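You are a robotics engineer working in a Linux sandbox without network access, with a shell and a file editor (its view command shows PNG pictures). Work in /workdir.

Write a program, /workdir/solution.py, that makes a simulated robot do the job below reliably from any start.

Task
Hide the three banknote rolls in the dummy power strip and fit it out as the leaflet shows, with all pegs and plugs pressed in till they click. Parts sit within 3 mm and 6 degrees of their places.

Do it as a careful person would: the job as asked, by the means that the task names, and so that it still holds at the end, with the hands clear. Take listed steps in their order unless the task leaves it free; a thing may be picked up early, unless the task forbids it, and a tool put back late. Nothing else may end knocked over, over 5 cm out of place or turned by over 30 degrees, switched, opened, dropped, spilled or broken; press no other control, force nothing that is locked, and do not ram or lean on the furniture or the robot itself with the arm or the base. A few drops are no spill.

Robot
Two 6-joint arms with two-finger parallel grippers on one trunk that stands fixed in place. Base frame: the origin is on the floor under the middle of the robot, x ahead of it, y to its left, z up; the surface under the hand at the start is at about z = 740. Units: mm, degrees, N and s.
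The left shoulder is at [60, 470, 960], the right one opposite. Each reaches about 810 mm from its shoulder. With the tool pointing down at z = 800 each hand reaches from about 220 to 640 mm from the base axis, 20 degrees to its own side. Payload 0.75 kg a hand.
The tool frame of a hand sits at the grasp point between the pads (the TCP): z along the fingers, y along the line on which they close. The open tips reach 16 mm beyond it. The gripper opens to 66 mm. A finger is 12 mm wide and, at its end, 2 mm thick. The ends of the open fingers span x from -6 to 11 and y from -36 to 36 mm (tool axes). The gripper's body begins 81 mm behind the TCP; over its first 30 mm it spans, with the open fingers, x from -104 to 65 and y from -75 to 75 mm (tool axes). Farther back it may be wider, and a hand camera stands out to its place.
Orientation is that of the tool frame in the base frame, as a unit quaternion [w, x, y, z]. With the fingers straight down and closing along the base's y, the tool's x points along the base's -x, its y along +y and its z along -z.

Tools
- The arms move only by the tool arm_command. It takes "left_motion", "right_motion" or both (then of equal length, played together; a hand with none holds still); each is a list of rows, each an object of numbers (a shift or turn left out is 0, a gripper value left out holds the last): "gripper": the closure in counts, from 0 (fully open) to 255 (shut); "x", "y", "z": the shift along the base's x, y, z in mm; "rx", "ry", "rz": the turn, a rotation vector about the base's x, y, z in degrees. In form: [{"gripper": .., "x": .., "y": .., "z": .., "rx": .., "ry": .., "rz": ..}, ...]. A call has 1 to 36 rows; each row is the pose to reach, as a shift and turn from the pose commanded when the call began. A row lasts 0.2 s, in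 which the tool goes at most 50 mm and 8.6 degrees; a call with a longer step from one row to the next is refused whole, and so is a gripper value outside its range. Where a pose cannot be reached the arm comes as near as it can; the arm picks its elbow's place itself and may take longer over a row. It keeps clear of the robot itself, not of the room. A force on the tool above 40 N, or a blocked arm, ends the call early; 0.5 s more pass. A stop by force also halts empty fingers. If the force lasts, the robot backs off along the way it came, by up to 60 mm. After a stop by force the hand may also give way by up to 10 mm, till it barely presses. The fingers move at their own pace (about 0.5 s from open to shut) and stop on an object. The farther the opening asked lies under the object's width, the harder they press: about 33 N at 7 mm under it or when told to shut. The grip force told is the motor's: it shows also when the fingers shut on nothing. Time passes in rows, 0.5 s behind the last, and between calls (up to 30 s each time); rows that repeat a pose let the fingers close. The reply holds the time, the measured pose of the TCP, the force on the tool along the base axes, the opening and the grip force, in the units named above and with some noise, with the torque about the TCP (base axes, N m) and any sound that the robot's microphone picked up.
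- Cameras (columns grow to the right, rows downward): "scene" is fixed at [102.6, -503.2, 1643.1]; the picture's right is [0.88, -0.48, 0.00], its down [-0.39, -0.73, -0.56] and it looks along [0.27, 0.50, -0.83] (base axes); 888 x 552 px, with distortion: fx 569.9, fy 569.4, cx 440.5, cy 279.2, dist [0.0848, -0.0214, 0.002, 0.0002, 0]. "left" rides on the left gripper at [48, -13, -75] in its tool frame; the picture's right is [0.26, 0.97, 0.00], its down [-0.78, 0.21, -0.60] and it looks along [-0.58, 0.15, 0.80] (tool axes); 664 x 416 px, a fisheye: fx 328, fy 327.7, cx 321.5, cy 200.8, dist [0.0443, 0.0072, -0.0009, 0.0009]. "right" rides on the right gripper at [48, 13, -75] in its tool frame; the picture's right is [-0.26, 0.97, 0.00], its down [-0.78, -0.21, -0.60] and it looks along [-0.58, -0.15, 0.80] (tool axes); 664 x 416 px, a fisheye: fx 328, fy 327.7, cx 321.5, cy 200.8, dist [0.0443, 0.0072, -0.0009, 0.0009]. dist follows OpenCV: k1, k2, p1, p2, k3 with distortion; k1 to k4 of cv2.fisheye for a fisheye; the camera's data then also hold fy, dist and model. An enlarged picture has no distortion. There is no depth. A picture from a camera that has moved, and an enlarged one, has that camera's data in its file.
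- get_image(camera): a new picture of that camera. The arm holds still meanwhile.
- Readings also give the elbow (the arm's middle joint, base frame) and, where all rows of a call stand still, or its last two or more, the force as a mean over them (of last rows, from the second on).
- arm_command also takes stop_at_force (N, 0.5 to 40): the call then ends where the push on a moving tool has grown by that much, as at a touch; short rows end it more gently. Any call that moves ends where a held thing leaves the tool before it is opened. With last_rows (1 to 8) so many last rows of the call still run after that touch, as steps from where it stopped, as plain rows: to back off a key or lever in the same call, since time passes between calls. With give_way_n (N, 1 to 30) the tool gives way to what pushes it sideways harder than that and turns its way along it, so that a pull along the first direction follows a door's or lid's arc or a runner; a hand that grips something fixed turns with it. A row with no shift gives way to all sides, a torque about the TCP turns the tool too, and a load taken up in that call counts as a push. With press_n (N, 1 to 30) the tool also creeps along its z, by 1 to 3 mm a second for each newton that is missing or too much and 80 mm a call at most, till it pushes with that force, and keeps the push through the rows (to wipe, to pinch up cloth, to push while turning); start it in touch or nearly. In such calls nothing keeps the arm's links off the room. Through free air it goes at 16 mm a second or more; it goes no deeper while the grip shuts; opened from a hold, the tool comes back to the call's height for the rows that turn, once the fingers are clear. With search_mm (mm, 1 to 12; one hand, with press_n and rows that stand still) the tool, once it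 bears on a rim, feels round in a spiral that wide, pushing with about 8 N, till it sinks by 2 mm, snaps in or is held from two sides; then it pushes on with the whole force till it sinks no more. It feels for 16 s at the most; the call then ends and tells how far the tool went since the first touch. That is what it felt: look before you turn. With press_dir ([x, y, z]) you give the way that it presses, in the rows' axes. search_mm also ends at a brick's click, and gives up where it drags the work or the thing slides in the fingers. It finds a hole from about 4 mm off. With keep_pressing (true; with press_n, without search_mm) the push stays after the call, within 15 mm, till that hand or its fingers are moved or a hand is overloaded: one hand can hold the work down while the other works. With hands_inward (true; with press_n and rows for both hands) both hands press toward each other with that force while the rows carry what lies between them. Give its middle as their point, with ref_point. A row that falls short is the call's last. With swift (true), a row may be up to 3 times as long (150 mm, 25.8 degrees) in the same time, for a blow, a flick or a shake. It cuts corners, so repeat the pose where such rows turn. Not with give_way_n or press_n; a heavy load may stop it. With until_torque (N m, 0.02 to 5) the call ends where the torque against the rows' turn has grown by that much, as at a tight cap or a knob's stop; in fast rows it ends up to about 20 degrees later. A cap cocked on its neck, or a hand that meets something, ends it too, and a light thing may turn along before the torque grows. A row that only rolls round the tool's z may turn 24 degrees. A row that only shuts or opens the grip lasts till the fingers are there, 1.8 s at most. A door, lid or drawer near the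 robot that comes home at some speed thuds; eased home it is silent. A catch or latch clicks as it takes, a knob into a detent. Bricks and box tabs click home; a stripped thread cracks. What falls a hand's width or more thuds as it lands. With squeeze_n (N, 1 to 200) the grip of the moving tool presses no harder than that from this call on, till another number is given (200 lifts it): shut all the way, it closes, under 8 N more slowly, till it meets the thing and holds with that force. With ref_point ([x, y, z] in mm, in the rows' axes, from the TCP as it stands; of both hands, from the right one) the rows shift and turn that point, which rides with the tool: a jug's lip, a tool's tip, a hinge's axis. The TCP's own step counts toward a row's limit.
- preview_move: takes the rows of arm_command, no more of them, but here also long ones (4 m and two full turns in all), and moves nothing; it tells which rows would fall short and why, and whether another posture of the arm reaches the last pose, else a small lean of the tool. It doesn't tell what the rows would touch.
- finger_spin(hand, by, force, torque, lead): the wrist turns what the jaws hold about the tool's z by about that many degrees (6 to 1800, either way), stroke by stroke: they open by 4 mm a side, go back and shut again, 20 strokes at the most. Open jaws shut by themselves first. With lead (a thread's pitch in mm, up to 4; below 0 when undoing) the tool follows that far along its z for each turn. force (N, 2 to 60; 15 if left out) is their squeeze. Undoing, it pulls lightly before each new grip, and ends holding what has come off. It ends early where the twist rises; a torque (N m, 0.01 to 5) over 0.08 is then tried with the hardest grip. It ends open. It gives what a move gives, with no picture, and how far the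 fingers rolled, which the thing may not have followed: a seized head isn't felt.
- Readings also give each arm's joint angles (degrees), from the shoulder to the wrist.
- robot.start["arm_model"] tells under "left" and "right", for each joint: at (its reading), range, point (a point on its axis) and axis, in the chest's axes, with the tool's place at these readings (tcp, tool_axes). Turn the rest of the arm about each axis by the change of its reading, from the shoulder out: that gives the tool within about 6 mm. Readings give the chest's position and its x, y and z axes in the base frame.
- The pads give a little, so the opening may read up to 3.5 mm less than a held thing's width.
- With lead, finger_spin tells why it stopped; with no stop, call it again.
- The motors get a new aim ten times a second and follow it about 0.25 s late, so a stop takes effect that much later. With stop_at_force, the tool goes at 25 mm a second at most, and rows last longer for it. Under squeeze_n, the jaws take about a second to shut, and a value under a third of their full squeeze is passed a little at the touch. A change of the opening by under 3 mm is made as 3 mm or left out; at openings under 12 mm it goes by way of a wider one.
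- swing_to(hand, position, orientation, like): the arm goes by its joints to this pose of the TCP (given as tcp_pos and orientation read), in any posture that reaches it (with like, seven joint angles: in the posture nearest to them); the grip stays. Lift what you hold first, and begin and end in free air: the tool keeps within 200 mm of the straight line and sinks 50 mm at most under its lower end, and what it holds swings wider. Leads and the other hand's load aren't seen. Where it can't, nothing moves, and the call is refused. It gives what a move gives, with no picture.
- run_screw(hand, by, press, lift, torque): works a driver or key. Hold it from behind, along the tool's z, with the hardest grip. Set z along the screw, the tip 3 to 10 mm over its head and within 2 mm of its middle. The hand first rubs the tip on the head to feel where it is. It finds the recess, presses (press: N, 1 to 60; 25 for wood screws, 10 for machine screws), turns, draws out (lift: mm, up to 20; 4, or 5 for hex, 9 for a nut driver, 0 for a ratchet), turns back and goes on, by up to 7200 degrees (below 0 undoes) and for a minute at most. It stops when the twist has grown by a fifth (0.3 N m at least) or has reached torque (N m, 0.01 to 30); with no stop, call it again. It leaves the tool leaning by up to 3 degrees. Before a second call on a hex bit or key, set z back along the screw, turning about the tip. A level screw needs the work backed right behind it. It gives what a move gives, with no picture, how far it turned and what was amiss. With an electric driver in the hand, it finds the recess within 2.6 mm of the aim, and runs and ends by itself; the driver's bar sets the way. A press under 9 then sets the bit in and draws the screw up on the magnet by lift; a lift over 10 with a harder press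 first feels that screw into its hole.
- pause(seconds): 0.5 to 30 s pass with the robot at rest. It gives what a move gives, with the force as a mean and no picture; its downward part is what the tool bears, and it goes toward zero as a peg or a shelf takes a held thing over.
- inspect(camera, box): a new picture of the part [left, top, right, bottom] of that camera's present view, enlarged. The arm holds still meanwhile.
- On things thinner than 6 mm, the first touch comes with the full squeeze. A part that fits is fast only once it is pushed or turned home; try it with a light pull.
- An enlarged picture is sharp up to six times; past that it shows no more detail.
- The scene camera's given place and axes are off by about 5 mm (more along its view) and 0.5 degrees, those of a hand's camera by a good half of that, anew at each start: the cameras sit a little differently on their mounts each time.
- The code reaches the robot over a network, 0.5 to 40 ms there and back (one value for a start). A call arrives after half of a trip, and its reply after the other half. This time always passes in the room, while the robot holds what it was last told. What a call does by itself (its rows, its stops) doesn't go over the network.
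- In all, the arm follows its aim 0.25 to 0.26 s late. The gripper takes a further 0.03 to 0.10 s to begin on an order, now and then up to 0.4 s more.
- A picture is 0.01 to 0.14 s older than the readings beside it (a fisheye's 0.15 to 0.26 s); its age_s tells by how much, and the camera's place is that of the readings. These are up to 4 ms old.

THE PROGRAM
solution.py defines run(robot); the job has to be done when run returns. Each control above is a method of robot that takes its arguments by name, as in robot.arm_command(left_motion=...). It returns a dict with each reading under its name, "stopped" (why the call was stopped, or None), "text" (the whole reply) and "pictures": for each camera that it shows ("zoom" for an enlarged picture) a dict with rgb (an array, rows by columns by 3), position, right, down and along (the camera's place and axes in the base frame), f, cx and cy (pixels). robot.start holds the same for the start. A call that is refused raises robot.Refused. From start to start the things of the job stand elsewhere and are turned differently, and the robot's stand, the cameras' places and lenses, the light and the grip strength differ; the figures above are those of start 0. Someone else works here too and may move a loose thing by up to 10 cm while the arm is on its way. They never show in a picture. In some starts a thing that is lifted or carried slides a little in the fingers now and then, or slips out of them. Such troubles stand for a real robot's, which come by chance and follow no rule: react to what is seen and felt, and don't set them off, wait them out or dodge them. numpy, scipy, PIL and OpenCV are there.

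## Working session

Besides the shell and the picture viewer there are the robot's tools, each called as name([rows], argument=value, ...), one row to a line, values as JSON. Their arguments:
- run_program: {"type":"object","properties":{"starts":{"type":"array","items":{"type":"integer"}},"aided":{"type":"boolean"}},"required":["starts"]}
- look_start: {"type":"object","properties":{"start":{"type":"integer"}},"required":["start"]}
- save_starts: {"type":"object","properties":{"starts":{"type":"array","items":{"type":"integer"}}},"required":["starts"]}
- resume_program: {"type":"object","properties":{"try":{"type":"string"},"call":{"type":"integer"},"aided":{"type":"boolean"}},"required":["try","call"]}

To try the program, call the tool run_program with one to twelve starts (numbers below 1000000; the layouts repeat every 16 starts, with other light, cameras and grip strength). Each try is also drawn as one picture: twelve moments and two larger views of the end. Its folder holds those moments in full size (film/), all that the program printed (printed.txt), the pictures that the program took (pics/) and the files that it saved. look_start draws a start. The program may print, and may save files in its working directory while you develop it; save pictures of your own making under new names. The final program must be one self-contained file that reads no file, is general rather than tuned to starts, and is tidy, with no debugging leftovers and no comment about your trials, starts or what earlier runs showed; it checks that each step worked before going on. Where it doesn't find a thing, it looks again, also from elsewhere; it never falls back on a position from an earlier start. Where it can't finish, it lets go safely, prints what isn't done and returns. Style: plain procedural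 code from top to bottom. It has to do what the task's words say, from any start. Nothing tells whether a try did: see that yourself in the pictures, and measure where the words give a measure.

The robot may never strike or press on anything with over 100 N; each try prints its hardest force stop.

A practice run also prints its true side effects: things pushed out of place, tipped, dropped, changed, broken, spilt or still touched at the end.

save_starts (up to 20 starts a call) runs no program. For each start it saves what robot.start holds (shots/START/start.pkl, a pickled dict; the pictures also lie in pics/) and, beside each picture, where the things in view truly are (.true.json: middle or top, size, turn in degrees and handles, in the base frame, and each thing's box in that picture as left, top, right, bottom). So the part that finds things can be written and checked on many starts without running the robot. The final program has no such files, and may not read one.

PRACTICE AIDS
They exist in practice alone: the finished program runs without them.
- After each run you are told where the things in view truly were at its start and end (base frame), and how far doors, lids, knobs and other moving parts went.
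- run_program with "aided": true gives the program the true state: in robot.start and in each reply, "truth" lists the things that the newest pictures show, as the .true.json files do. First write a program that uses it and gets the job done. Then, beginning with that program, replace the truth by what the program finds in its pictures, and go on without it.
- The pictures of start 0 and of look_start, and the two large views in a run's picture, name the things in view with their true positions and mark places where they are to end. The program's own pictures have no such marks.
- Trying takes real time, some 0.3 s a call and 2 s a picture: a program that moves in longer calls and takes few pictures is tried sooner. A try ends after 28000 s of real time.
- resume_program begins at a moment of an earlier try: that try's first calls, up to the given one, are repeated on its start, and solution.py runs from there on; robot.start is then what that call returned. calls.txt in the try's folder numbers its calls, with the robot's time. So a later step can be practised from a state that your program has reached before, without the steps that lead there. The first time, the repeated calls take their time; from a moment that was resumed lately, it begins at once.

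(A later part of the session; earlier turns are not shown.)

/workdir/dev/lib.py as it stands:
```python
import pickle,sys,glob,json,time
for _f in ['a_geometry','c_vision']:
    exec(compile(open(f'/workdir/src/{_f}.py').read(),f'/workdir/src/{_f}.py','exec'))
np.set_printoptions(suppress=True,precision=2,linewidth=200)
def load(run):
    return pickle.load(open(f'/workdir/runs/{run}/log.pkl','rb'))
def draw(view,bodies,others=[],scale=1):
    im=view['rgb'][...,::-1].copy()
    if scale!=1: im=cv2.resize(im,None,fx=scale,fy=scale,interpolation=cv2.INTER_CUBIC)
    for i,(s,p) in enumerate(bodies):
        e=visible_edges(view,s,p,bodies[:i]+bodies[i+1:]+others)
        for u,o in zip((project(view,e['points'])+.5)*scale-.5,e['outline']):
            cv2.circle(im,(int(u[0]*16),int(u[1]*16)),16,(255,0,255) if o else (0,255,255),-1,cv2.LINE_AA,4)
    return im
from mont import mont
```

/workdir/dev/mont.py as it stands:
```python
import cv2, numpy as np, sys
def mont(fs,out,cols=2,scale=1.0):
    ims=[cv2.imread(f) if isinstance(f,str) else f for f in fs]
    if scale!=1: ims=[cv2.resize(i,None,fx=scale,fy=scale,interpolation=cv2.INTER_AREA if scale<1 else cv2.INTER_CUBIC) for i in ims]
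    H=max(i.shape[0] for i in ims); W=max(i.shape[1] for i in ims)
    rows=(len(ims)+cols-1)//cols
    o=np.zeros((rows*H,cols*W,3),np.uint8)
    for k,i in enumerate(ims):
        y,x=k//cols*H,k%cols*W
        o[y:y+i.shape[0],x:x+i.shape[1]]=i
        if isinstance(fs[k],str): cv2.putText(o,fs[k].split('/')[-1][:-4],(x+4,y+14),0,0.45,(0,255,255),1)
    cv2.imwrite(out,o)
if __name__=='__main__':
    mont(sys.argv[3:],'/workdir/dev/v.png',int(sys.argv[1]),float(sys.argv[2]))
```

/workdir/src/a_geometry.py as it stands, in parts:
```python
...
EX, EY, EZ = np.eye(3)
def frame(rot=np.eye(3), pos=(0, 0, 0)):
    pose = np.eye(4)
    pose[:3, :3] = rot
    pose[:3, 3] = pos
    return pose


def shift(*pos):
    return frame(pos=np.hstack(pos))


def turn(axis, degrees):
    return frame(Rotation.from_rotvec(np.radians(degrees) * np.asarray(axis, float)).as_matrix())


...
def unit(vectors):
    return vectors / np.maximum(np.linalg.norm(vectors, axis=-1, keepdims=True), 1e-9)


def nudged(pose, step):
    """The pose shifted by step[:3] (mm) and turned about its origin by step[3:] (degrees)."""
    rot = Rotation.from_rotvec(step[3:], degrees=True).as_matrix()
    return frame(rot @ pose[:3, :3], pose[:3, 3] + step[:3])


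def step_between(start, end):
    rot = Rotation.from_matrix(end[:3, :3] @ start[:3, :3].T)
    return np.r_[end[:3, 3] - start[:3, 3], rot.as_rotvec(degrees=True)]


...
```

View /workdir/dev/v.png

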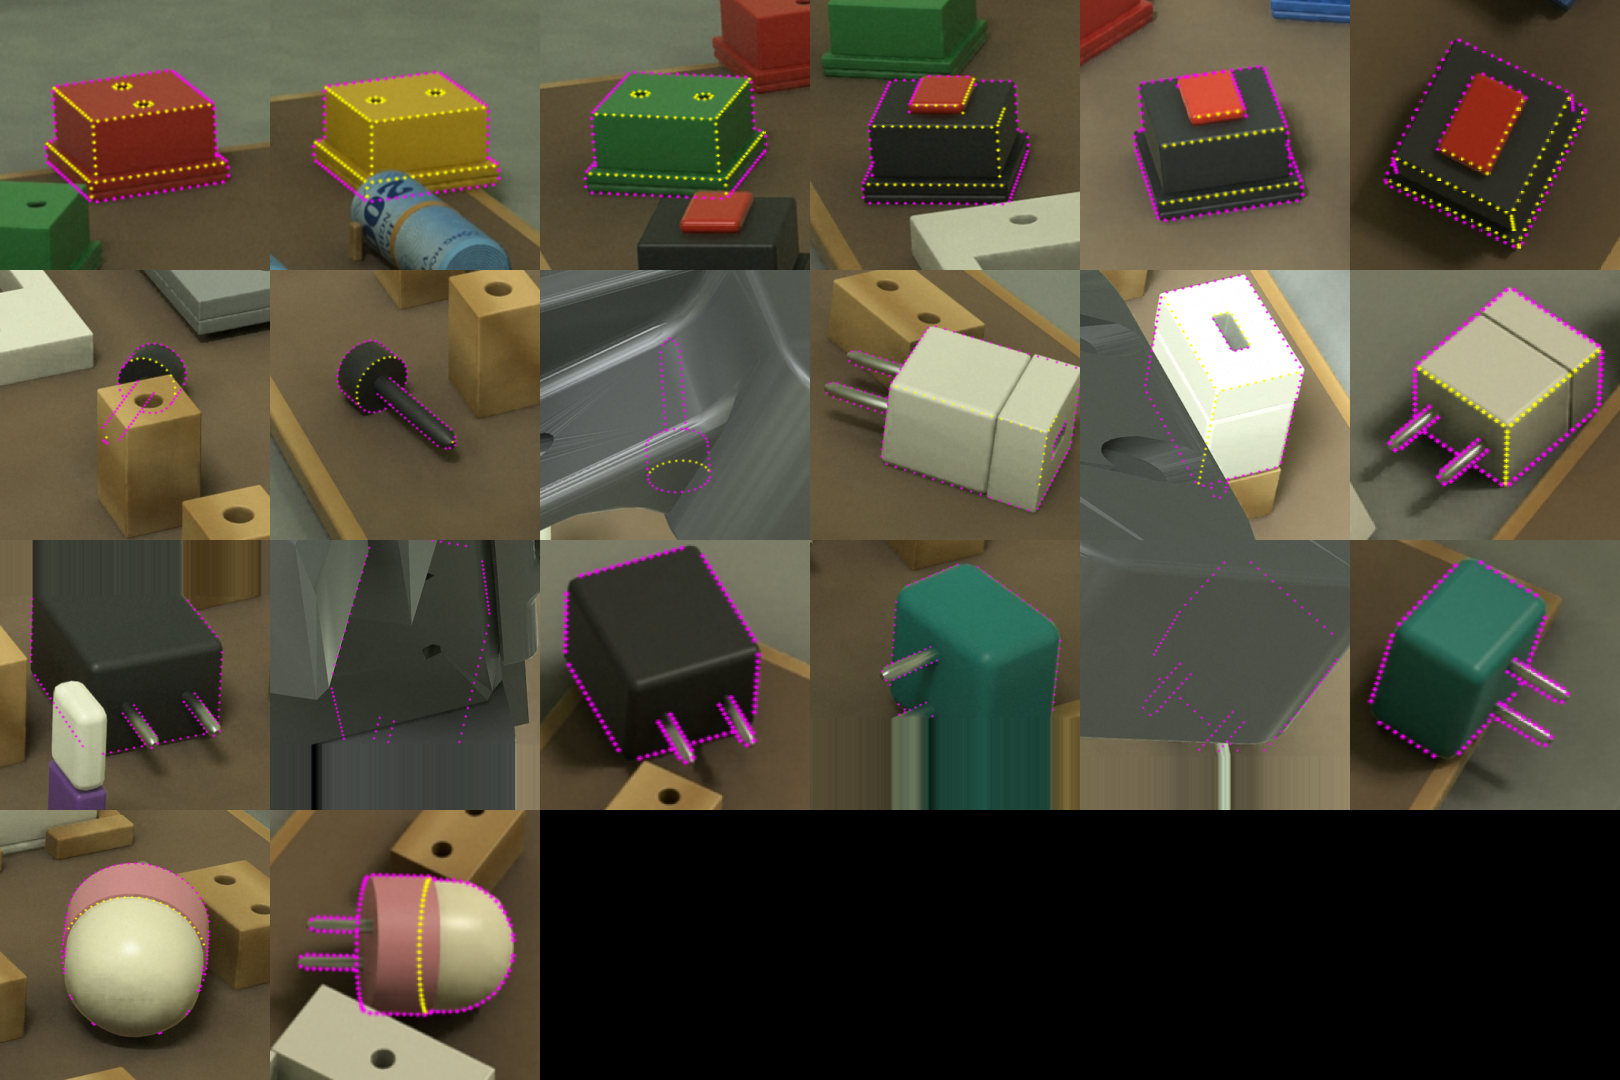

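```bash
cd /workdir/dev; cat > kin1.py <<'EOF'
from lib import *
def rd(r,h):
    w,x,y,z=r[h+'_orientation']; return frame(Rotation.from_quat([x,y,z,w]).as_matrix(),r[h+'_tcp_pos'])
def fk(q,h,L=(305.9,300,200)):
    s=1 if h=='left' else -1
    T=shift(60,470*s,960)@turn(EZ,-s*q[0])@turn(EY,q[1])@shift(60,0,300)@turn(EY,q[2]-90)@shift(300,0,0)@turn(EX,-s*q[3])@turn(EY,q[4])@shift(200,0,0)@turn(EX,-s*q[5])
    return T@frame(np.array([[0,0,1],[0,1,0],[-1,0,0]]))
if __name__=='__main__':
    L=load('003_start15')
    for l in L[::4]+L[-16:]:
        r=l[2]
        if 'left_tcp_pos' in r:
            for h in ['left']+(['right'] if l is L[0] else []):
                q=np.delete(r[h+'_joint angles'],2); print(h,q,step_between(fk(q,h),rd(r,h)))
    for i in (0,1,2,5):
        d=pickle.load(open(f'../shots/{i}/start.pkl','rb'))
        for h in ('left','right'):
            m=d['arm_model'][h]; q=np.delete(m['at'],2); print(i,h,step_between(fk(q,h),shift(0,0,960)@frame(np.array(m['tool_axes']).T,m['tcp'])))
EOF
python3 kin1.py
```

```text
left [-15.  -30.1 119.7   0.7  91.4 -15.1] [-0.34 -0.08  0.22  0.02 -0.1  -0.  ]
right [-15.  -30.  119.3   0.8  91.7 -15.3] [-0.61  0.37 -0.12  0.11  0.05  0.03]
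left [36.9 37.4 64.4  0.5 77.9 36.7] [-0.28 -0.06  0.86 -0.   -0.05  0.1 ]
left [37.  38.4 62.7  0.5 78.6 36.7] [ 0.11  0.71  0.61 -0.   -0.05  0.09]
left [36.9 38.8 61.9  0.5 79.  36.7] [-0.46  0.04  0.78 -0.   -0.05 -0.01]
left [36.9 38.8 63.2  0.5 78.4 36.7] [-0.74 -0.04  0.46  0.04 -0.04 -0.02]
left [37.1 38.7 63.2  0.5 79.2 36.8] [ 0.01  0.62  0.3   0.08 -0.03  0.09]
left [37.1 38.7 62.3  0.5 80.5 36.8] [ 0.08  0.24  0.65 -0.05 -0.12  0.1 ]
left [37.1 38.6 62.2  0.5 79.8 36.9] [ 0.29  0.45  0.07  0.03 -0.09 -0.01]
left [37.1 38.6 63.4  0.4 78.4 36.9] [-0.39  0.04  0.34 -0.04  0.02  0.  ]
left [ 48.4  25.2 100.6 -57.8  37.9  90. ] [-0.59 -0.17  0.5  -0.09 -0.08  0.06]
left [43.  22.8 95.5  3.1 32.4 -4.4] [-0.14  0.69  0.29 -0.04 -0.1   0.11]
left [ 29.1  24.6  91.9  33.6  54.2 -78.6] [-0.23 -0.03  0.78 -0.08 -0.09 -0.  ]
left [23.4 18.7 97.   0.8 64.9 22.7] [-0.5  -0.08  0.54  0.09 -0.03  0.01]
left [ 23.8  18.7  96.4  -0.8  65.6 113.7] [-0.57  0.17  0.8   0.02 -0.02  0.03]
left [ 23.1  18.9  95.1   1.1  67.5 -66.9] [-0.29  0.24  0.53 -0.06  0.09  0.05]
left [ 50.5  39.8  80.3 -54.1  41.5  86.1] [-0.14  0.16  0.43 -0.   -0.04  0.06]
0 left [-0.21  0.25  0.39 -0.   -0.05  0.05]
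0 right [-0.17 -0.29  0.27 -0.   -0.05 -0.04]
1 left [-0.18  0.33  0.31  0.   -0.04  0.05]
1 right [-0.13 -0.36  0.38 -0.   -0.04 -0.05]
2 left [-0.33  0.31  0.22  0.   -0.04  0.05]
2 right [-0.19 -0.35  0.5  -0.   -0.05 -0.04]
5 left [-0.24  0.32  0.41  0.   -0.05  0.04]
5 right [-0.14 -0.29  0.4   0.   -0.05 -0.05]
```

```bash
cd /workdir; cat > src/d_kinematics.py <<'EOF'
# ---------------------------------------------------------------- arm kinematics

HANDS = ('left', 'right')
SIDE = {'left': 1, 'right': -1}
ARM = {}
DOWNWARD = frame(np.diag([-1.0, 1, -1]))


def learn_arm(hand, reading):
    model = reading['arm_model'][hand]
    points, angles = np.array(model['point']), model['at']
    upper = points[3] - points[1]
    ARM[hand] = {'shoulder': points[1] + np.round(reading['chest position']),
                 'upper': np.linalg.norm(upper), 'fore': np.linalg.norm(points[5] - points[3]),
                 'tool': np.linalg.norm(model['tcp'] - points[5]),
                 'crook': np.degrees(np.arctan2(np.hypot(*upper[:2]), upper[2])) - angles[1],
                 'range': np.delete(model['range'], 2, 0)}


def spin(axis, degrees):
    """Rotation matrices about a coordinate axis (0, 1 or 2) for an array of angles."""
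    c, s = np.cos(np.radians(degrees)), np.sin(np.radians(degrees))
    i, j = (axis + 1) % 3, (axis + 2) % 3
    rot = np.zeros(np.shape(degrees) + (3, 3))
    rot[..., axis, axis], rot[..., i, i], rot[..., j, j], rot[..., j, i], rot[..., i, j] = 1, c, c, s, -s
    return rot


def chain(hand, q):
    """Tool pose, joint axes and a point on each axis, for the joint angles q."""
    arm, side = ARM[hand], SIDE[hand]
    waist = spin(2, -side * q[0])
    elbow = arm['shoulder'] + arm['upper'] * (waist @ spin(1, q[1] + arm['crook']))[:, 2]
    fore = waist @ spin(1, q[1] + q[2] - 90)
    wrist = elbow + arm['fore'] * fore[:, 0]
    rolled = fore @ spin(0, -side * q[3])
    tool = rolled @ spin(1, q[4]) @ spin(0, -side * q[5]) @ spin(1, 90)
    axes = [-side * EZ, waist[:, 1], waist[:, 1], -side * fore[:, 0], rolled[:, 1], -side * tool[:, 2]]
    points = [arm['shoulder'], arm['shoulder'], elbow, wrist, wrist, wrist]
    return frame(tool, wrist + arm['tool'] * tool[:, 2]), np.array(axes), np.array(points)


def forward(hand, q):
    return chain(hand, q)[0]


def jacobian(hand, q, point=None):
    """Shift (mm) of the point and turn (degrees) of the tool per degree of each joint."""
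    pose, axes, points = chain(hand, q)
    lever = (pose[:3, 3] if point is None else point) - points
    return np.vstack([np.radians(np.cross(axes, lever)).T, axes.T])


def backward(hand, poses):
    """Joint angles (elbow up, wrist bent downward) for an array of tool poses, and the reach to spare."""
    arm, side = ARM[hand], SIDE[hand]
    wrist = poses[..., :3, 3] - arm['tool'] * poses[..., :3, 2] - arm['shoulder']
    level, span = np.hypot(wrist[..., 0], wrist[..., 1]), np.linalg.norm(wrist, axis=-1)
    a, b = arm['upper'], arm['fore']
    bend = np.degrees(np.arccos(np.clip((span ** 2 - a * a - b * b) / (2 * a * b), -1, 1)))
    lift = np.degrees(np.arccos(np.clip((span ** 2 + a * a - b * b) / (2 * a * span), -1, 1)))
    azimuth = np.degrees(np.arctan2(wrist[..., 1], wrist[..., 0]))
    shoulder = np.degrees(np.arctan2(level, wrist[..., 2])) - lift - arm['crook']
    elbow = bend + arm['crook']
    fore = spin(2, azimuth) @ spin(1, shoulder + elbow - 90)
    rest = np.swapaxes(fore, -1, -2) @ poses[..., :3, :3] @ spin(1, -90)
    pitch = np.degrees(np.arccos(np.clip(rest[..., 0, 0], -1, 1)))
    roll_a = np.degrees(np.arctan2(rest[..., 1, 0], -rest[..., 2, 0]))
    roll_b = np.degrees(np.arctan2(rest[..., 0, 1], rest[..., 0, 2]))
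    return np.stack([-side * azimuth, shoulder, elbow, -side * roll_a, pitch, -side * roll_b], -1), a + b - span


def read_pose(hand, reading):
    w, x, y, z = reading[hand + '_orientation']
    return frame(Rotation.from_quat([x, y, z, w]).as_matrix(), reading[hand + '_tcp_pos'])


def read_joints(hand, reading):
    """The joint readings, sharpened with the finer reading of the tool's place."""
    q = np.delete(reading[hand + '_joint angles'], 2)
    weights = np.array([0.5, 0.5, 0.5, 1, 1, 1])
    slope = jacobian(hand, q) * weights[:, None]
    miss = step_between(forward(hand, q), read_pose(hand, reading)) * weights
    return q + np.linalg.solve(slope.T @ slope + np.eye(6), slope.T @ miss)
EOF
cd dev; sed -i "s/\['a_geometry','c_vision'\]/['a_geometry','c_vision','d_kinematics']/" lib.py; cat > kin2.py <<'EOF'
from lib import *
L=load('003_start15'); st=pickle.load(open('../shots/15/start.pkl','rb'))
for h in HANDS: learn_arm(h,st)
print(ARM)
h='left'; cmd=read_pose(h,st)
for l in L:
    if l[0]!='arm_command': continue
    row=l[1]['left_motion'][-1]; cmd=nudged(cmd,np.array([row[k] for k in ('x','y','z','rx','ry','rz')]))
    r=l[2]; q=read_joints(h,r); qc=backward(h,cmd)[0]; J=jacobian(h,q)
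    tau=J[:3].T@np.array(r['left_ft_force'])*180/np.pi/1000+J[3:].T@np.array(r['left_moment'])
    print(q.round(1),qc-q,tau)
EOF
python3 kin2.py
```

```text
{'left': {'shoulder': array([ 60., 470., 960.]), 'upper': np.float64(305.8651500253012), 'fore': np.float64(299.92217323832523), 'tool': np.float64(199.71301910491462), 'crook': np.float64(11.235681036068026), 'range': array([[-175.,  175.],
       [-104.,   70.],
       [   2.,  178.],
       [-175.,  175.],
       [-105.,  126.],
       [-175.,  175.]])}, 'right': {'shoulder': array([  60., -470.,  960.]), 'upper': np.float64(305.82472104131807), 'fore': np.float64(300.0453465728139), 'tool': np.float64(199.71905267149654), 'crook': np.float64(11.213800044871192), 'range': array([[-175.,  175.],
       [-104.,   70.],
       [   2.,  178.],
       [-175.,  175.],
       [-105.,  126.],
       [-175.,  175.]])}}
[-15.  -30.1 119.7   0.7  91.4 -15.1] [ 0.26 -0.88  0.96 -0.7  -1.02  0.36] [ 0.13  0.7  -0.25  0.08 -1.25  0.05]
[36.9 37.4 64.4  0.5 77.9 36.8] [ 0.39  1.2  -1.87 -0.51  1.03  0.55] [-0.07  1.96  5.51  0.01  3.68 -0.03]
[36.9 37.8 63.7  0.5 78.1 36.7] [ 0.29  1.   -1.55 -0.47  1.    0.52] [0.05 2.07 5.7  0.08 3.79 0.02]
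[37.  37.8 63.6  0.5 78.2 36.7] [ 0.21  1.14 -1.75 -0.45  1.06  0.44] [-0.39  2.28  6.04 -0.06  3.99  0.01]
[37.  38.1 63.1  0.5 78.5 36.7] [ 0.15  1.07 -1.58 -0.48  0.88  0.38] [0.05 2.21 5.84 0.09 3.88 0.03]
[36.9 38.4 62.7  0.5 78.6 36.7] [ 0.1   0.95 -1.57 -0.48  0.94  0.33] [-0.13  1.87  5.68  0.01  3.92  0.04]
[36.9 38.5 62.6  0.5 78.6 36.7] [ 0.04  1.05 -1.8  -0.48  1.09  0.26] [ 0.27  2.24  5.92  0.15  3.94 -0.  ]
[36.9 38.7 62.   0.5 78.9 36.7] [-0.03  1.02 -1.56 -0.5   0.92  0.2 ] [0.34 1.79 4.92 0.18 3.35 0.03]
[36.9 38.7 61.9  0.5 78.9 36.7] [ 0.04  0.8  -1.16 -0.49  0.74  0.26] [0.35 0.41 2.06 0.21 1.63 0.03]
[36.9 38.8 61.9  0.5 79.  36.7] [ 0.11  0.57 -0.77 -0.49  0.53  0.33] [-0.15 -1.82 -1.56  0.06 -0.37  0.02]
[36.9 38.8 62.2  0.5 78.9 36.7] [ 0.18  0.37 -0.69 -0.48  0.5   0.4 ] [-0.22 -1.88 -3.06 -0.03 -1.56  0.  ]
[36.9 38.8 62.4  0.5 78.8 36.7] [ 0.25  0.16 -0.57 -0.51  0.45  0.47] [ 0.12 -1.98 -3.23  0.14 -1.69 -0.02]
[36.9 38.8 63.1  0.5 78.5 36.7] [ 0.32  0.   -0.92 -0.49  0.56  0.54] [-0.38 -2.08 -3.9  -0.09 -2.23 -0.04]
[37.  38.8 63.2  0.5 78.4 36.7] [ 0.35 -0.21 -0.73 -0.49  0.52  0.58] [ 0.18 -2.4  -4.38  0.13 -2.46 -0.05]
[37.  38.8 63.2  0.5 78.4 36.8] [ 0.28 -0.28 -0.98 -0.48  0.82  0.5 ] [-0.63 -0.14 -1.61 -0.15 -1.44  0.01]
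[37.  38.8 63.2  0.5 78.6 36.8] [ 0.27 -0.38 -1.19 -0.51  0.91  0.49] [-0.17  1.8   1.55 -0.01  0.27 -0.02]
[37.1 38.8 63.2  0.5 78.8 36.8] [ 0.25 -0.47 -1.41 -0.48  1.06  0.48] [-0.43  1.09 -0.28 -0.08 -0.98 -0.01]
[37.1 38.7 63.2  0.5 79.2 36.8] [ 0.24 -0.49 -1.63 -0.46  1.01  0.48] [-0.23  3.43  3.81 -0.08  1.45 -0.05]
[37.  38.7 62.9  0.5 79.6 36.8] [ 0.25 -0.57 -1.56 -0.46  0.96  0.48] [ 0.19  3.36  3.66  0.13  1.38 -0.03]
[37.1 38.7 62.7  0.5 79.9 36.8] [ 0.25 -0.68 -1.59 -0.45  0.99  0.47] [-0.29  3.15  3.3  -0.08  1.18  0.01]
[37.1 38.7 62.6  0.5 80.2 36.8] [ 0.25 -0.69 -1.75 -0.48  1.01  0.48] [-0.34  3.67  3.37 -0.14  0.95 -0.02]
[37.1 38.7 62.3  0.5 80.4 36.8] [ 0.23 -0.78 -1.7  -0.49  1.05  0.47] [-0.05  3.21  3.07  0.06  0.94 -0.04]
[37.1 38.7 62.1  0.5 80.6 36.8] [ 0.24 -0.67 -1.22 -0.45  0.6   0.47] [-0.42  1.6   0.76 -0.13 -0.09 -0.05]
[37.1 38.7 62.   0.5 80.5 36.8] [ 0.23 -0.62 -0.91 -0.46  0.31  0.46] [ 0.15  0.44 -0.51  0.12 -0.46 -0.01]
[37.1 38.6 62.1  0.5 80.  36.9] [ 0.2  -0.5  -0.75 -0.45  0.52  0.4 ] [-0.24 -1.4  -4.07 -0.06 -2.73 -0.05]
[37.1 38.7 62.2  0.4 79.7 36.9] [ 0.24 -0.43 -0.6  -0.45  0.47  0.42] [-0.45 -1.6  -4.08 -0.1  -2.65 -0.05]
[37.1 38.6 62.6  0.5 79.4 36.9] [ 0.21 -0.32 -0.78 -0.46  0.52  0.41] [-0.06 -1.86 -4.32  0.05 -2.72 -0.01]
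[37.1 38.6 62.8  0.4 79.1 36.9] [ 0.19 -0.22 -0.75 -0.38  0.49  0.39] [ 0.07 -2.23 -4.25  0.05 -2.44 -0.04]
[37.1 38.6 63.2  0.4 78.7 36.9] [ 0.19 -0.14 -0.97 -0.38  0.57  0.39] [ 0.16 -2.14 -4.28  0.13 -2.54  0.  ]
[37.1 38.6 63.4  0.4 78.4 36.9] [ 0.19 -0.04 -0.9  -0.43  0.54  0.4 ] [-0.04 -1.99 -3.97  0.02 -2.31 -0.02]
[37.1 38.6 63.4  0.4 78.3 36.9] [ 0.17 -0.04 -0.91 -0.4   0.58  0.39] [-0.17 -1.52 -3.31 -0.01 -1.97  0.02]
[37.1 38.6 63.4  0.4 78.4 36.9] [ 0.18 -0.06 -0.91 -0.43  0.55  0.39] [-0.42 -1.94 -3.22 -0.1  -1.67 -0.02]
[37.1 38.6 63.4  0.4 78.4 36.9] [ 0.17 -0.05 -0.92 -0.43  0.55  0.39] [ 0.27 -1.07 -2.65  0.19 -1.63 -0.03]
[ 44.7  27.1  90.7 -28.7  45.8  61.6] [ 0.33 -1.5  -0.14 -0.91 -0.08  0.88] [ 0.51  0.54 -4.19 -0.46 -2.7   0.03]
[ 48.4  25.2 100.6 -57.8  37.9  90.1] [ 0.5  -1.23 -0.33 -0.97  0.69  1.19] [ 1.69  1.66 -3.25 -0.44 -2.17  0.04]
[43.  22.8 95.5  3.1 32.4 -4.4] [ 0.19  0.26 -0.82 -1.36 -0.09  1.31] [ 1.64  1.69  4.3   0.22  2.03 -0.03]
[ 29.1  24.6  91.9  33.6  54.2 -78.6] [ 0.32  0.17  0.02 -0.36 -1.61 -0.04] [ 1.54  0.27  4.11 -0.49  2.54 -0.03]
[23.4 18.7 97.   0.8 64.9 22.7] [ 0.11  0.06 -1.08 -0.78  0.42  0.82] [ 0.41  2.27  3.49  0.22  1.2  -0.  ]
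[ 23.8  18.7  96.4  -0.8  65.6 113.7] [-0.26  0.11 -0.5   0.8  -0.3  -0.17] [-0.01  0.82  2.06  0.03  0.98  0.  ]
[ 23.1  18.9  95.1   1.1  67.5 -66.9] [ 0.48 -0.15  0.84 -1.14 -2.19  0.45] [-0.18  0.8   4.61 -0.05  2.65  0.03]
[ 50.5  39.8  80.2 -54.1  41.5  86.1] [ 0.25  1.16 -2.09  0.23  1.17 -0.04] [-1.94 -0.36  3.58  0.64  2.4   0.05]
```

```bash
cd /workdir; cat > dev/exp_head.py <<'EOF'
import pickle, time
LOG=[]; ROB=[None]; CMD={}; LAST={}
def call(name,**k):
    t=time.time()
    r=getattr(ROB[0],name)(**k)
    LAST.update(r)
    LOG.append((name,k,dict(r),time.time()-t,{h:CMD[h].copy() for h in CMD}))
    return r
def begin(robot):
    ROB[0]=robot; LAST.update(robot.start)
    for h in HANDS: learn_arm(h,robot.start); CMD[h]=read_joints(h,robot.start)
    LOG.append(('start',{},dict(robot.start),0,dict(CMD)))
def goq(tg,grip=None,rate=6,hold=0):
    N=max(1,int(np.ceil(max(max(np.abs(q-CMD[h]).max()/rate,np.abs(q-CMD[h]).sum()/8,np.abs(q-CMD[h])[:3].sum()/3.5) for h,q in tg.items()))))
    q0={h:CMD[h].copy() for h in tg}
    for a in range(0,N,18):
        k={}
        for h,q in tg.items():
            T0=forward(h,CMD[h]); rows=[]
            for i in list(range(a,min(N,a+18)))+[min(N,a+18)-1]*hold:
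                CMD[h]=q0[h]+(q-q0[h])*(i+1)/N
                rows.append(dict(zip(('x','y','z','rx','ry','rz'),map(float,step_between(T0,forward(h,CMD[h])))),**({} if grip is None else {'gripper':grip})))
            k[h+'_motion']=rows
        r=call('arm_command',**k)
        if r['stopped']: print('STOPPED',r['stopped'])
    return r
def O(p,yaw,tilt,roll=0): return shift(p)@turn(EZ,yaw)@turn(EY,-tilt)@DOWNWARD@turn(EZ,roll)
def go(tg,**k): return goq({h:backward(h,T)[0] for h,T in tg.items()},**k)
def end(): pickle.dump(LOG,open('log.pkl','wb'))
EOF
cat src/a_geometry.py src/c_vision.py src/d_kinematics.py dev/exp_head.py > solution.py; cat >> solution.py <<'EOF'
def run(robot):
    begin(robot)
    deck=np.array([t for t in robot.start['truth'] if t['name']=='socket deck'][0]['centre'])
    rng=np.random.default_rng(1)
    park={h:O([200,SIDE[h]*600,1050],0,0) for h in HANDS}
    go(park)
    for h in HANDS:
        s=SIDE[h]; n=0
        while n<22:
            yaw=rng.uniform(-70,40)*s; tilt=rng.choice([0,0,15,30,45]); roll=0
            if n%5==4: tilt=rng.choice([0,15]); roll=rng.uniform(-150,150)
            aim=deck+[rng.uniform(-40,60),s*rng.uniform(0,300),0]
            T=O([0,0,0],yaw,tilt,roll); look=T[:3,:3]@unit(np.array([-.35,0,1])); hgt=rng.uniform(125,170)
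            T[:3,3]=aim-look*min(hgt/-look[2],190); T[2,3]=748+hgt
            q,spare=backward(h,T)
            if spare<12 or np.abs(q[[3,5]]).max()>160 or not 15<q[4]<115 or T[0,3]>590 or T[0,3]<220: continue
            n+=1
            goq({h:q}); call('get_image',camera=h)
            if n==3:
                for j in range(6):
                    for d in (2.5,-2.5,-2.5,2.5):
                        goq({h:CMD[h]+np.eye(6)[j]*d}); call('get_image',camera=h)
        go({h:O(forward(h,CMD[h])[:3,3]+[0,0,40],0,0)}) if backward(h,O(forward(h,CMD[h])[:3,3]+[0,0,40],0,0))[1]>5 else None
        go({h:park[h]})
    end()
EOF
```

```text
(no output)
```

run_program(starts=[0,9,14], aided=true)

```text
start 0: the program ran to its end; ended at 412 s after 248 calls; force stops 2, the hardest at 40 N; side effects: none; picture: runs/005_start0/film.png
truly, at the start (base frame, mm): blue banknote roll middle [518.0, 245.0, 759.0], turned 0.0 degrees; blue banknote roll middle [458.0, 245.0, 759.0], turned 0.0 degrees; blue banknote roll middle [398.0, 245.0, 759.0], turned 0.0 degrees; socket deck middle [385.0, 0.0, 756.0], turned -90.0 degrees; switch insert middle [332.0, 285.0, 762.0], turned -100.0 degrees; red socket insert middle [368.0, 360.0, 760.0], turned -90.0 degrees; yellow socket insert middle [577.0, 360.0, 757.0], turned 19.0 degrees; green socket insert middle [264.0, 324.0, 760.0], turned -80.0 degrees; blue socket insert middle [254.0, 258.0, 760.0], turned -16.0 degrees; face frame middle [293.0, 0.0, 754.0], turned -90.0 degrees; locking peg middle [397.0, -194.0, 757.0], turned 100.0 degrees; locking peg middle [373.0, -303.0, 757.0], turned -20.0 degrees; phone charger middle [538.0, -296.0, 761.0], turned -141.0 degrees; mains adaptor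 middle [251.0, -323.0, 764.0], turned 87.0 degrees; night light middle [508.0, -240.0, 779.0], turned -90.0 degrees; mosquito repeller middle [449.0, -316.0, 768.0], turned -116.0 degrees
truly, at the end (base frame, mm): blue banknote roll middle [518.0, 245.0, 759.0], turned 0.0 degrees; blue banknote roll middle [458.0, 245.0, 759.0], turned 0.0 degrees; blue banknote roll middle [398.0, 245.0, 759.0], turned 0.0 degrees; socket deck middle [385.0, 0.0, 756.0], turned -90.0 degrees; switch insert middle [332.0, 285.0, 762.0], turned -100.0 degrees; red socket insert middle [368.0, 360.0, 760.0], turned -90.0 degrees; yellow socket insert middle [577.0, 360.0, 757.0], turned 19.0 degrees; green socket insert middle [264.0, 324.0, 760.0], turned -80.0 degrees; blue socket insert middle [254.0, 258.0, 760.0], turned -16.0 degrees; face frame middle [293.0, 0.0, 754.0], turned -90.0 degrees; locking peg middle [397.0, -194.0, 757.0], turned 100.0 degrees; locking peg middle [373.0, -303.0, 757.0], turned -20.0 degrees; phone charger middle [538.0, -296.0, 761.0], turned -141.0 degrees; mains adaptor middle [251.0, -323.0, 764.0], turned 87.0 degrees; night light middle [508.0, -240.0, 779.0], turned -90.0 degrees; mosquito repeller middle [449.0, -316.0, 768.0], turned -116.0 degrees
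STOPPED stopped in row 13 (left hand): the force on the tool passed its limit at 40 N (the readings are from after the stop); the commanded pose is now the measured one
STOPPED stopped in row 14 (left hand): the force on the tool passed its limit at 40 N (the readings are from after the stop); the commanded pose is now the measured one

start 9: the program ran to its end; ended at 381 s after 244 calls; force stops 0; side effects: none; picture: runs/005_start9/film.png
truly, at the start (base frame, mm): blue banknote roll middle [618.0, 345.0, 759.0], turned 0.0 degrees; blue banknote roll middle [558.0, 345.0, 759.0], turned 0.0 degrees; blue banknote roll middle [498.0, 345.0, 759.0], turned 0.0 degrees; socket deck middle [485.0, 100.0, 756.0], turned -90.0 degrees; switch insert middle [394.0, 374.0, 762.0], turned 6.0 degrees; red socket insert middle [538.0, 480.0, 760.0], turned 60.0 degrees; yellow socket insert middle [762.0, 402.0, 752.0], turned -134.0 degrees; green socket insert middle [384.0, 474.0, 760.0], turned 3.0 degrees; blue socket insert middle [416.0, 308.0, 760.0], turned 88.0 degrees; face frame middle [393.0, 100.0, 754.0], turned -90.0 degrees; locking peg middle [452.0, -300.0, 757.0], turned 160.0 degrees; locking peg middle [518.0, -251.0, 757.0], turned 81.0 degrees; phone charger middle [689.0, -214.0, 753.0], turned -10.0 degrees; mains adaptor middle [632.0, -280.0, 764.0], turned 54.0 degrees; night light middle [598.0, -93.0, 769.0], turned -175.0 degrees; mosquito repeller middle [348.0, -263.0, 768.0], turned 175.0 degrees
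truly, at the end (base frame, mm): blue banknote roll middle [618.0, 345.0, 759.0], turned 0.0 degrees; blue banknote roll middle [558.0, 345.0, 759.0], turned 0.0 degrees; blue banknote roll middle [498.0, 345.0, 759.0], turned 0.0 degrees; socket deck middle [485.0, 100.0, 756.0], turned -90.0 degrees; switch insert middle [394.0, 374.0, 762.0], turned 6.0 degrees; red socket insert middle [538.0, 480.0, 760.0], turned 60.0 degrees; yellow socket insert middle [762.0, 402.0, 752.0], turned -134.0 degrees; green socket insert middle [384.0, 474.0, 760.0], turned 3.0 degrees; blue socket insert middle [416.0, 308.0, 760.0], turned 88.0 degrees; face frame middle [393.0, 100.0, 754.0], turned -90.0 degrees; locking peg middle [452.0, -300.0, 757.0], turned 160.0 degrees; locking peg middle [518.0, -251.0, 757.0], turned 81.0 degrees; phone charger middle [689.0, -214.0, 753.0], turned -10.0 degrees; mains adaptor middle [632.0, -280.0, 764.0], turned 54.0 degrees; night light middle [598.0, -93.0, 769.0], turned -175.0 degrees; mosquito repeller middle [348.0, -263.0, 768.0], turned 175.0 degrees

start 14: the program ran to its end; ended at 415 s after 251 calls; force stops 2, the hardest at 40 N; side effects: none; picture: runs/005_start14/film.png
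truly, at the start (base frame, mm): blue banknote roll middle [618.0, 245.0, 759.0], turned 0.0 degrees; blue banknote roll middle [558.0, 245.0, 759.0], turned 0.0 degrees; blue banknote roll middle [498.0, 245.0, 759.0], turned 0.0 degrees; socket deck middle [485.0, 0.0, 756.0], turned -90.0 degrees; switch insert middle [381.0, 231.0, 762.0], turned 52.0 degrees; red socket insert middle [478.0, 319.0, 760.0], turned 12.0 degrees; yellow socket insert middle [614.0, 349.0, 760.0], turned -160.0 degrees; green socket insert middle [355.0, 333.0, 760.0], turned -149.0 degrees; blue socket insert middle [542.0, 406.0, 760.0], turned 109.0 degrees; face frame middle [393.0, 0.0, 754.0], turned -90.0 degrees; locking peg middle [451.0, -197.0, 757.0], turned -167.0 degrees; locking peg middle [338.0, -121.0, 751.0], turned 142.0 degrees; phone charger middle [575.0, -308.0, 761.0], turned 161.0 degrees; mains adaptor middle [639.0, -391.0, 764.0], turned -117.0 degrees; night light middle [701.0, -274.0, 761.0], turned 42.0 degrees; mosquito repeller middle [505.0, -376.0, 768.0], turned -17.0 degrees
truly, at the end (base frame, mm): blue banknote roll middle [618.0, 245.0, 759.0], turned 0.0 degrees; blue banknote roll middle [558.0, 245.0, 759.0], turned 0.0 degrees; blue banknote roll middle [498.0, 245.0, 759.0], turned 0.0 degrees; socket deck middle [485.0, 0.0, 756.0], turned -90.0 degrees; switch insert middle [381.0, 231.0, 762.0], turned 52.0 degrees; red socket insert middle [478.0, 319.0, 760.0], turned 12.0 degrees; yellow socket insert middle [614.0, 349.0, 760.0], turned -160.0 degrees; green socket insert middle [355.0, 333.0, 760.0], turned -149.0 degrees; blue socket insert middle [542.0, 406.0, 760.0], turned 109.0 degrees; face frame middle [393.0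, 0.0, 754.0], turned -90.0 degrees; locking peg middle [451.0, -197.0, 757.0], turned -167.0 degrees; locking peg middle [338.0, -121.0, 751.0], turned 142.0 degrees; phone charger middle [575.0, -308.0, 761.0], turned 161.0 degrees; mains adaptor middle [639.0, -391.0, 764.0], turned -117.0 degrees; night light middle [701.0, -274.0, 761.0], turned 42.0 degrees; mosquito repeller middle [505.0, -376.0, 768.0], turned -17.0 degrees
STOPPED stopped in row 14 (left hand): the force on the tool passed its limit at 40 N (the readings are from after the stop); the commanded pose is now the measured one
STOPPED stopped in row 7 (left hand): the force on the tool passed its limit at 40 N (the readings are from after the stop); the commanded pose is now the measured one
```

```bash
cd /workdir/dev; cat > t.py <<'EOF'
from lib import *
for run in ['005_start0','005_start14']:
    L=load(run)
    for h in HANDS: learn_arm(h,L[0][2])
    print(run,'real',sum(l[3] for l in L),'pics',sum(l[3] for l in L if l[0]=='get_image'))
    for i,l in enumerate(L):
        if l[2]['stopped']:
            r=l[2]; print(i,L[i-1][4]['left'],l[4]['left'],read_joints('left',r),r['left_tcp_pos'],r['left_ft_force'],r['left_moment'],len(l[1]['left_motion']))
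EOF
python3 t.py; ls -la ../runs/005_start0 ../runs/005_start9 ../runs/005_start14 --time-style=full-iso | grep -E "log.pkl|solution"; df -h /workdir | tail -1
```

```text
005_start0 real 308.61864709854126 pics 61.57128834724426
3 [-16.9  -18.69 109.88  -0.    89.02 -16.94] [-42.88 -32.08 121.34  -0.    90.74 -42.88] [-32.09 -28.07 116.77   4.47  91.66 -39.15] [246.1, 568.5, 1060.4] [-8.1, -4.0, -5.4] [-0.09, 0.13, -0.03] 16
123 [-13.08 -19.79 114.65  -0.    85.14 -13.08] [-42.88 -32.08 121.34  -0.    90.74 -42.88] [-35.05 -29.44 119.05   7.8   87.99 -64.19] [249.6, 570.0, 1054.9] [-2.1, -3.7, -0.5] [0.64, -0.16, 0.05] 14
005_start14 real 299.40888833999634 pics 61.678507566452026
3 [-12.65 -17.09 109.28   0.04  88.02 -12.7 ] [-42.88 -32.09 121.34  -0.    90.75 -42.88] [-31.94 -27.84 116.73   4.4   91.67 -39.51] [246.7, 568.4, 1059.7] [-6.5, -4.7, -4.7] [0.03, 0.24, -0.01] 17
126 [-23.97 -18.63 112.09  -0.    86.53 -23.97] [-42.88 -32.09 121.34  -0.    90.75 -42.88] [ -24.45   -6.38   95.81    6.15   96.92 -106.18] [345.3, 576.4, 1070.4] [-10.2, -5.9, -6.7] [0.17, -0.36, 0.06] 12
-rw-r--r--  1 agent agent 80511806 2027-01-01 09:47:39.402759371 +0000 log.pkl
-rw-r--r--  1 agent agent    19757 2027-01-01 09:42:29.558388626 +0000 solution.py
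-rw-r--r--  1 agent agent 80527255 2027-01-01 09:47:30.894759013 +0000 log.pkl
-rw-r--r--  1 agent agent    19757 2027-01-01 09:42:30.327731196 +0000 solution.py
-rw-r--r--  1 agent agent 80466795 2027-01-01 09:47:10.358758146 +0000 log.pkl
-rw-r--r--  1 agent agent    19757 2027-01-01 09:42:30.390421731 +0000 solution.py
/dev/vda        252G  2.0G   80G   3% /
```

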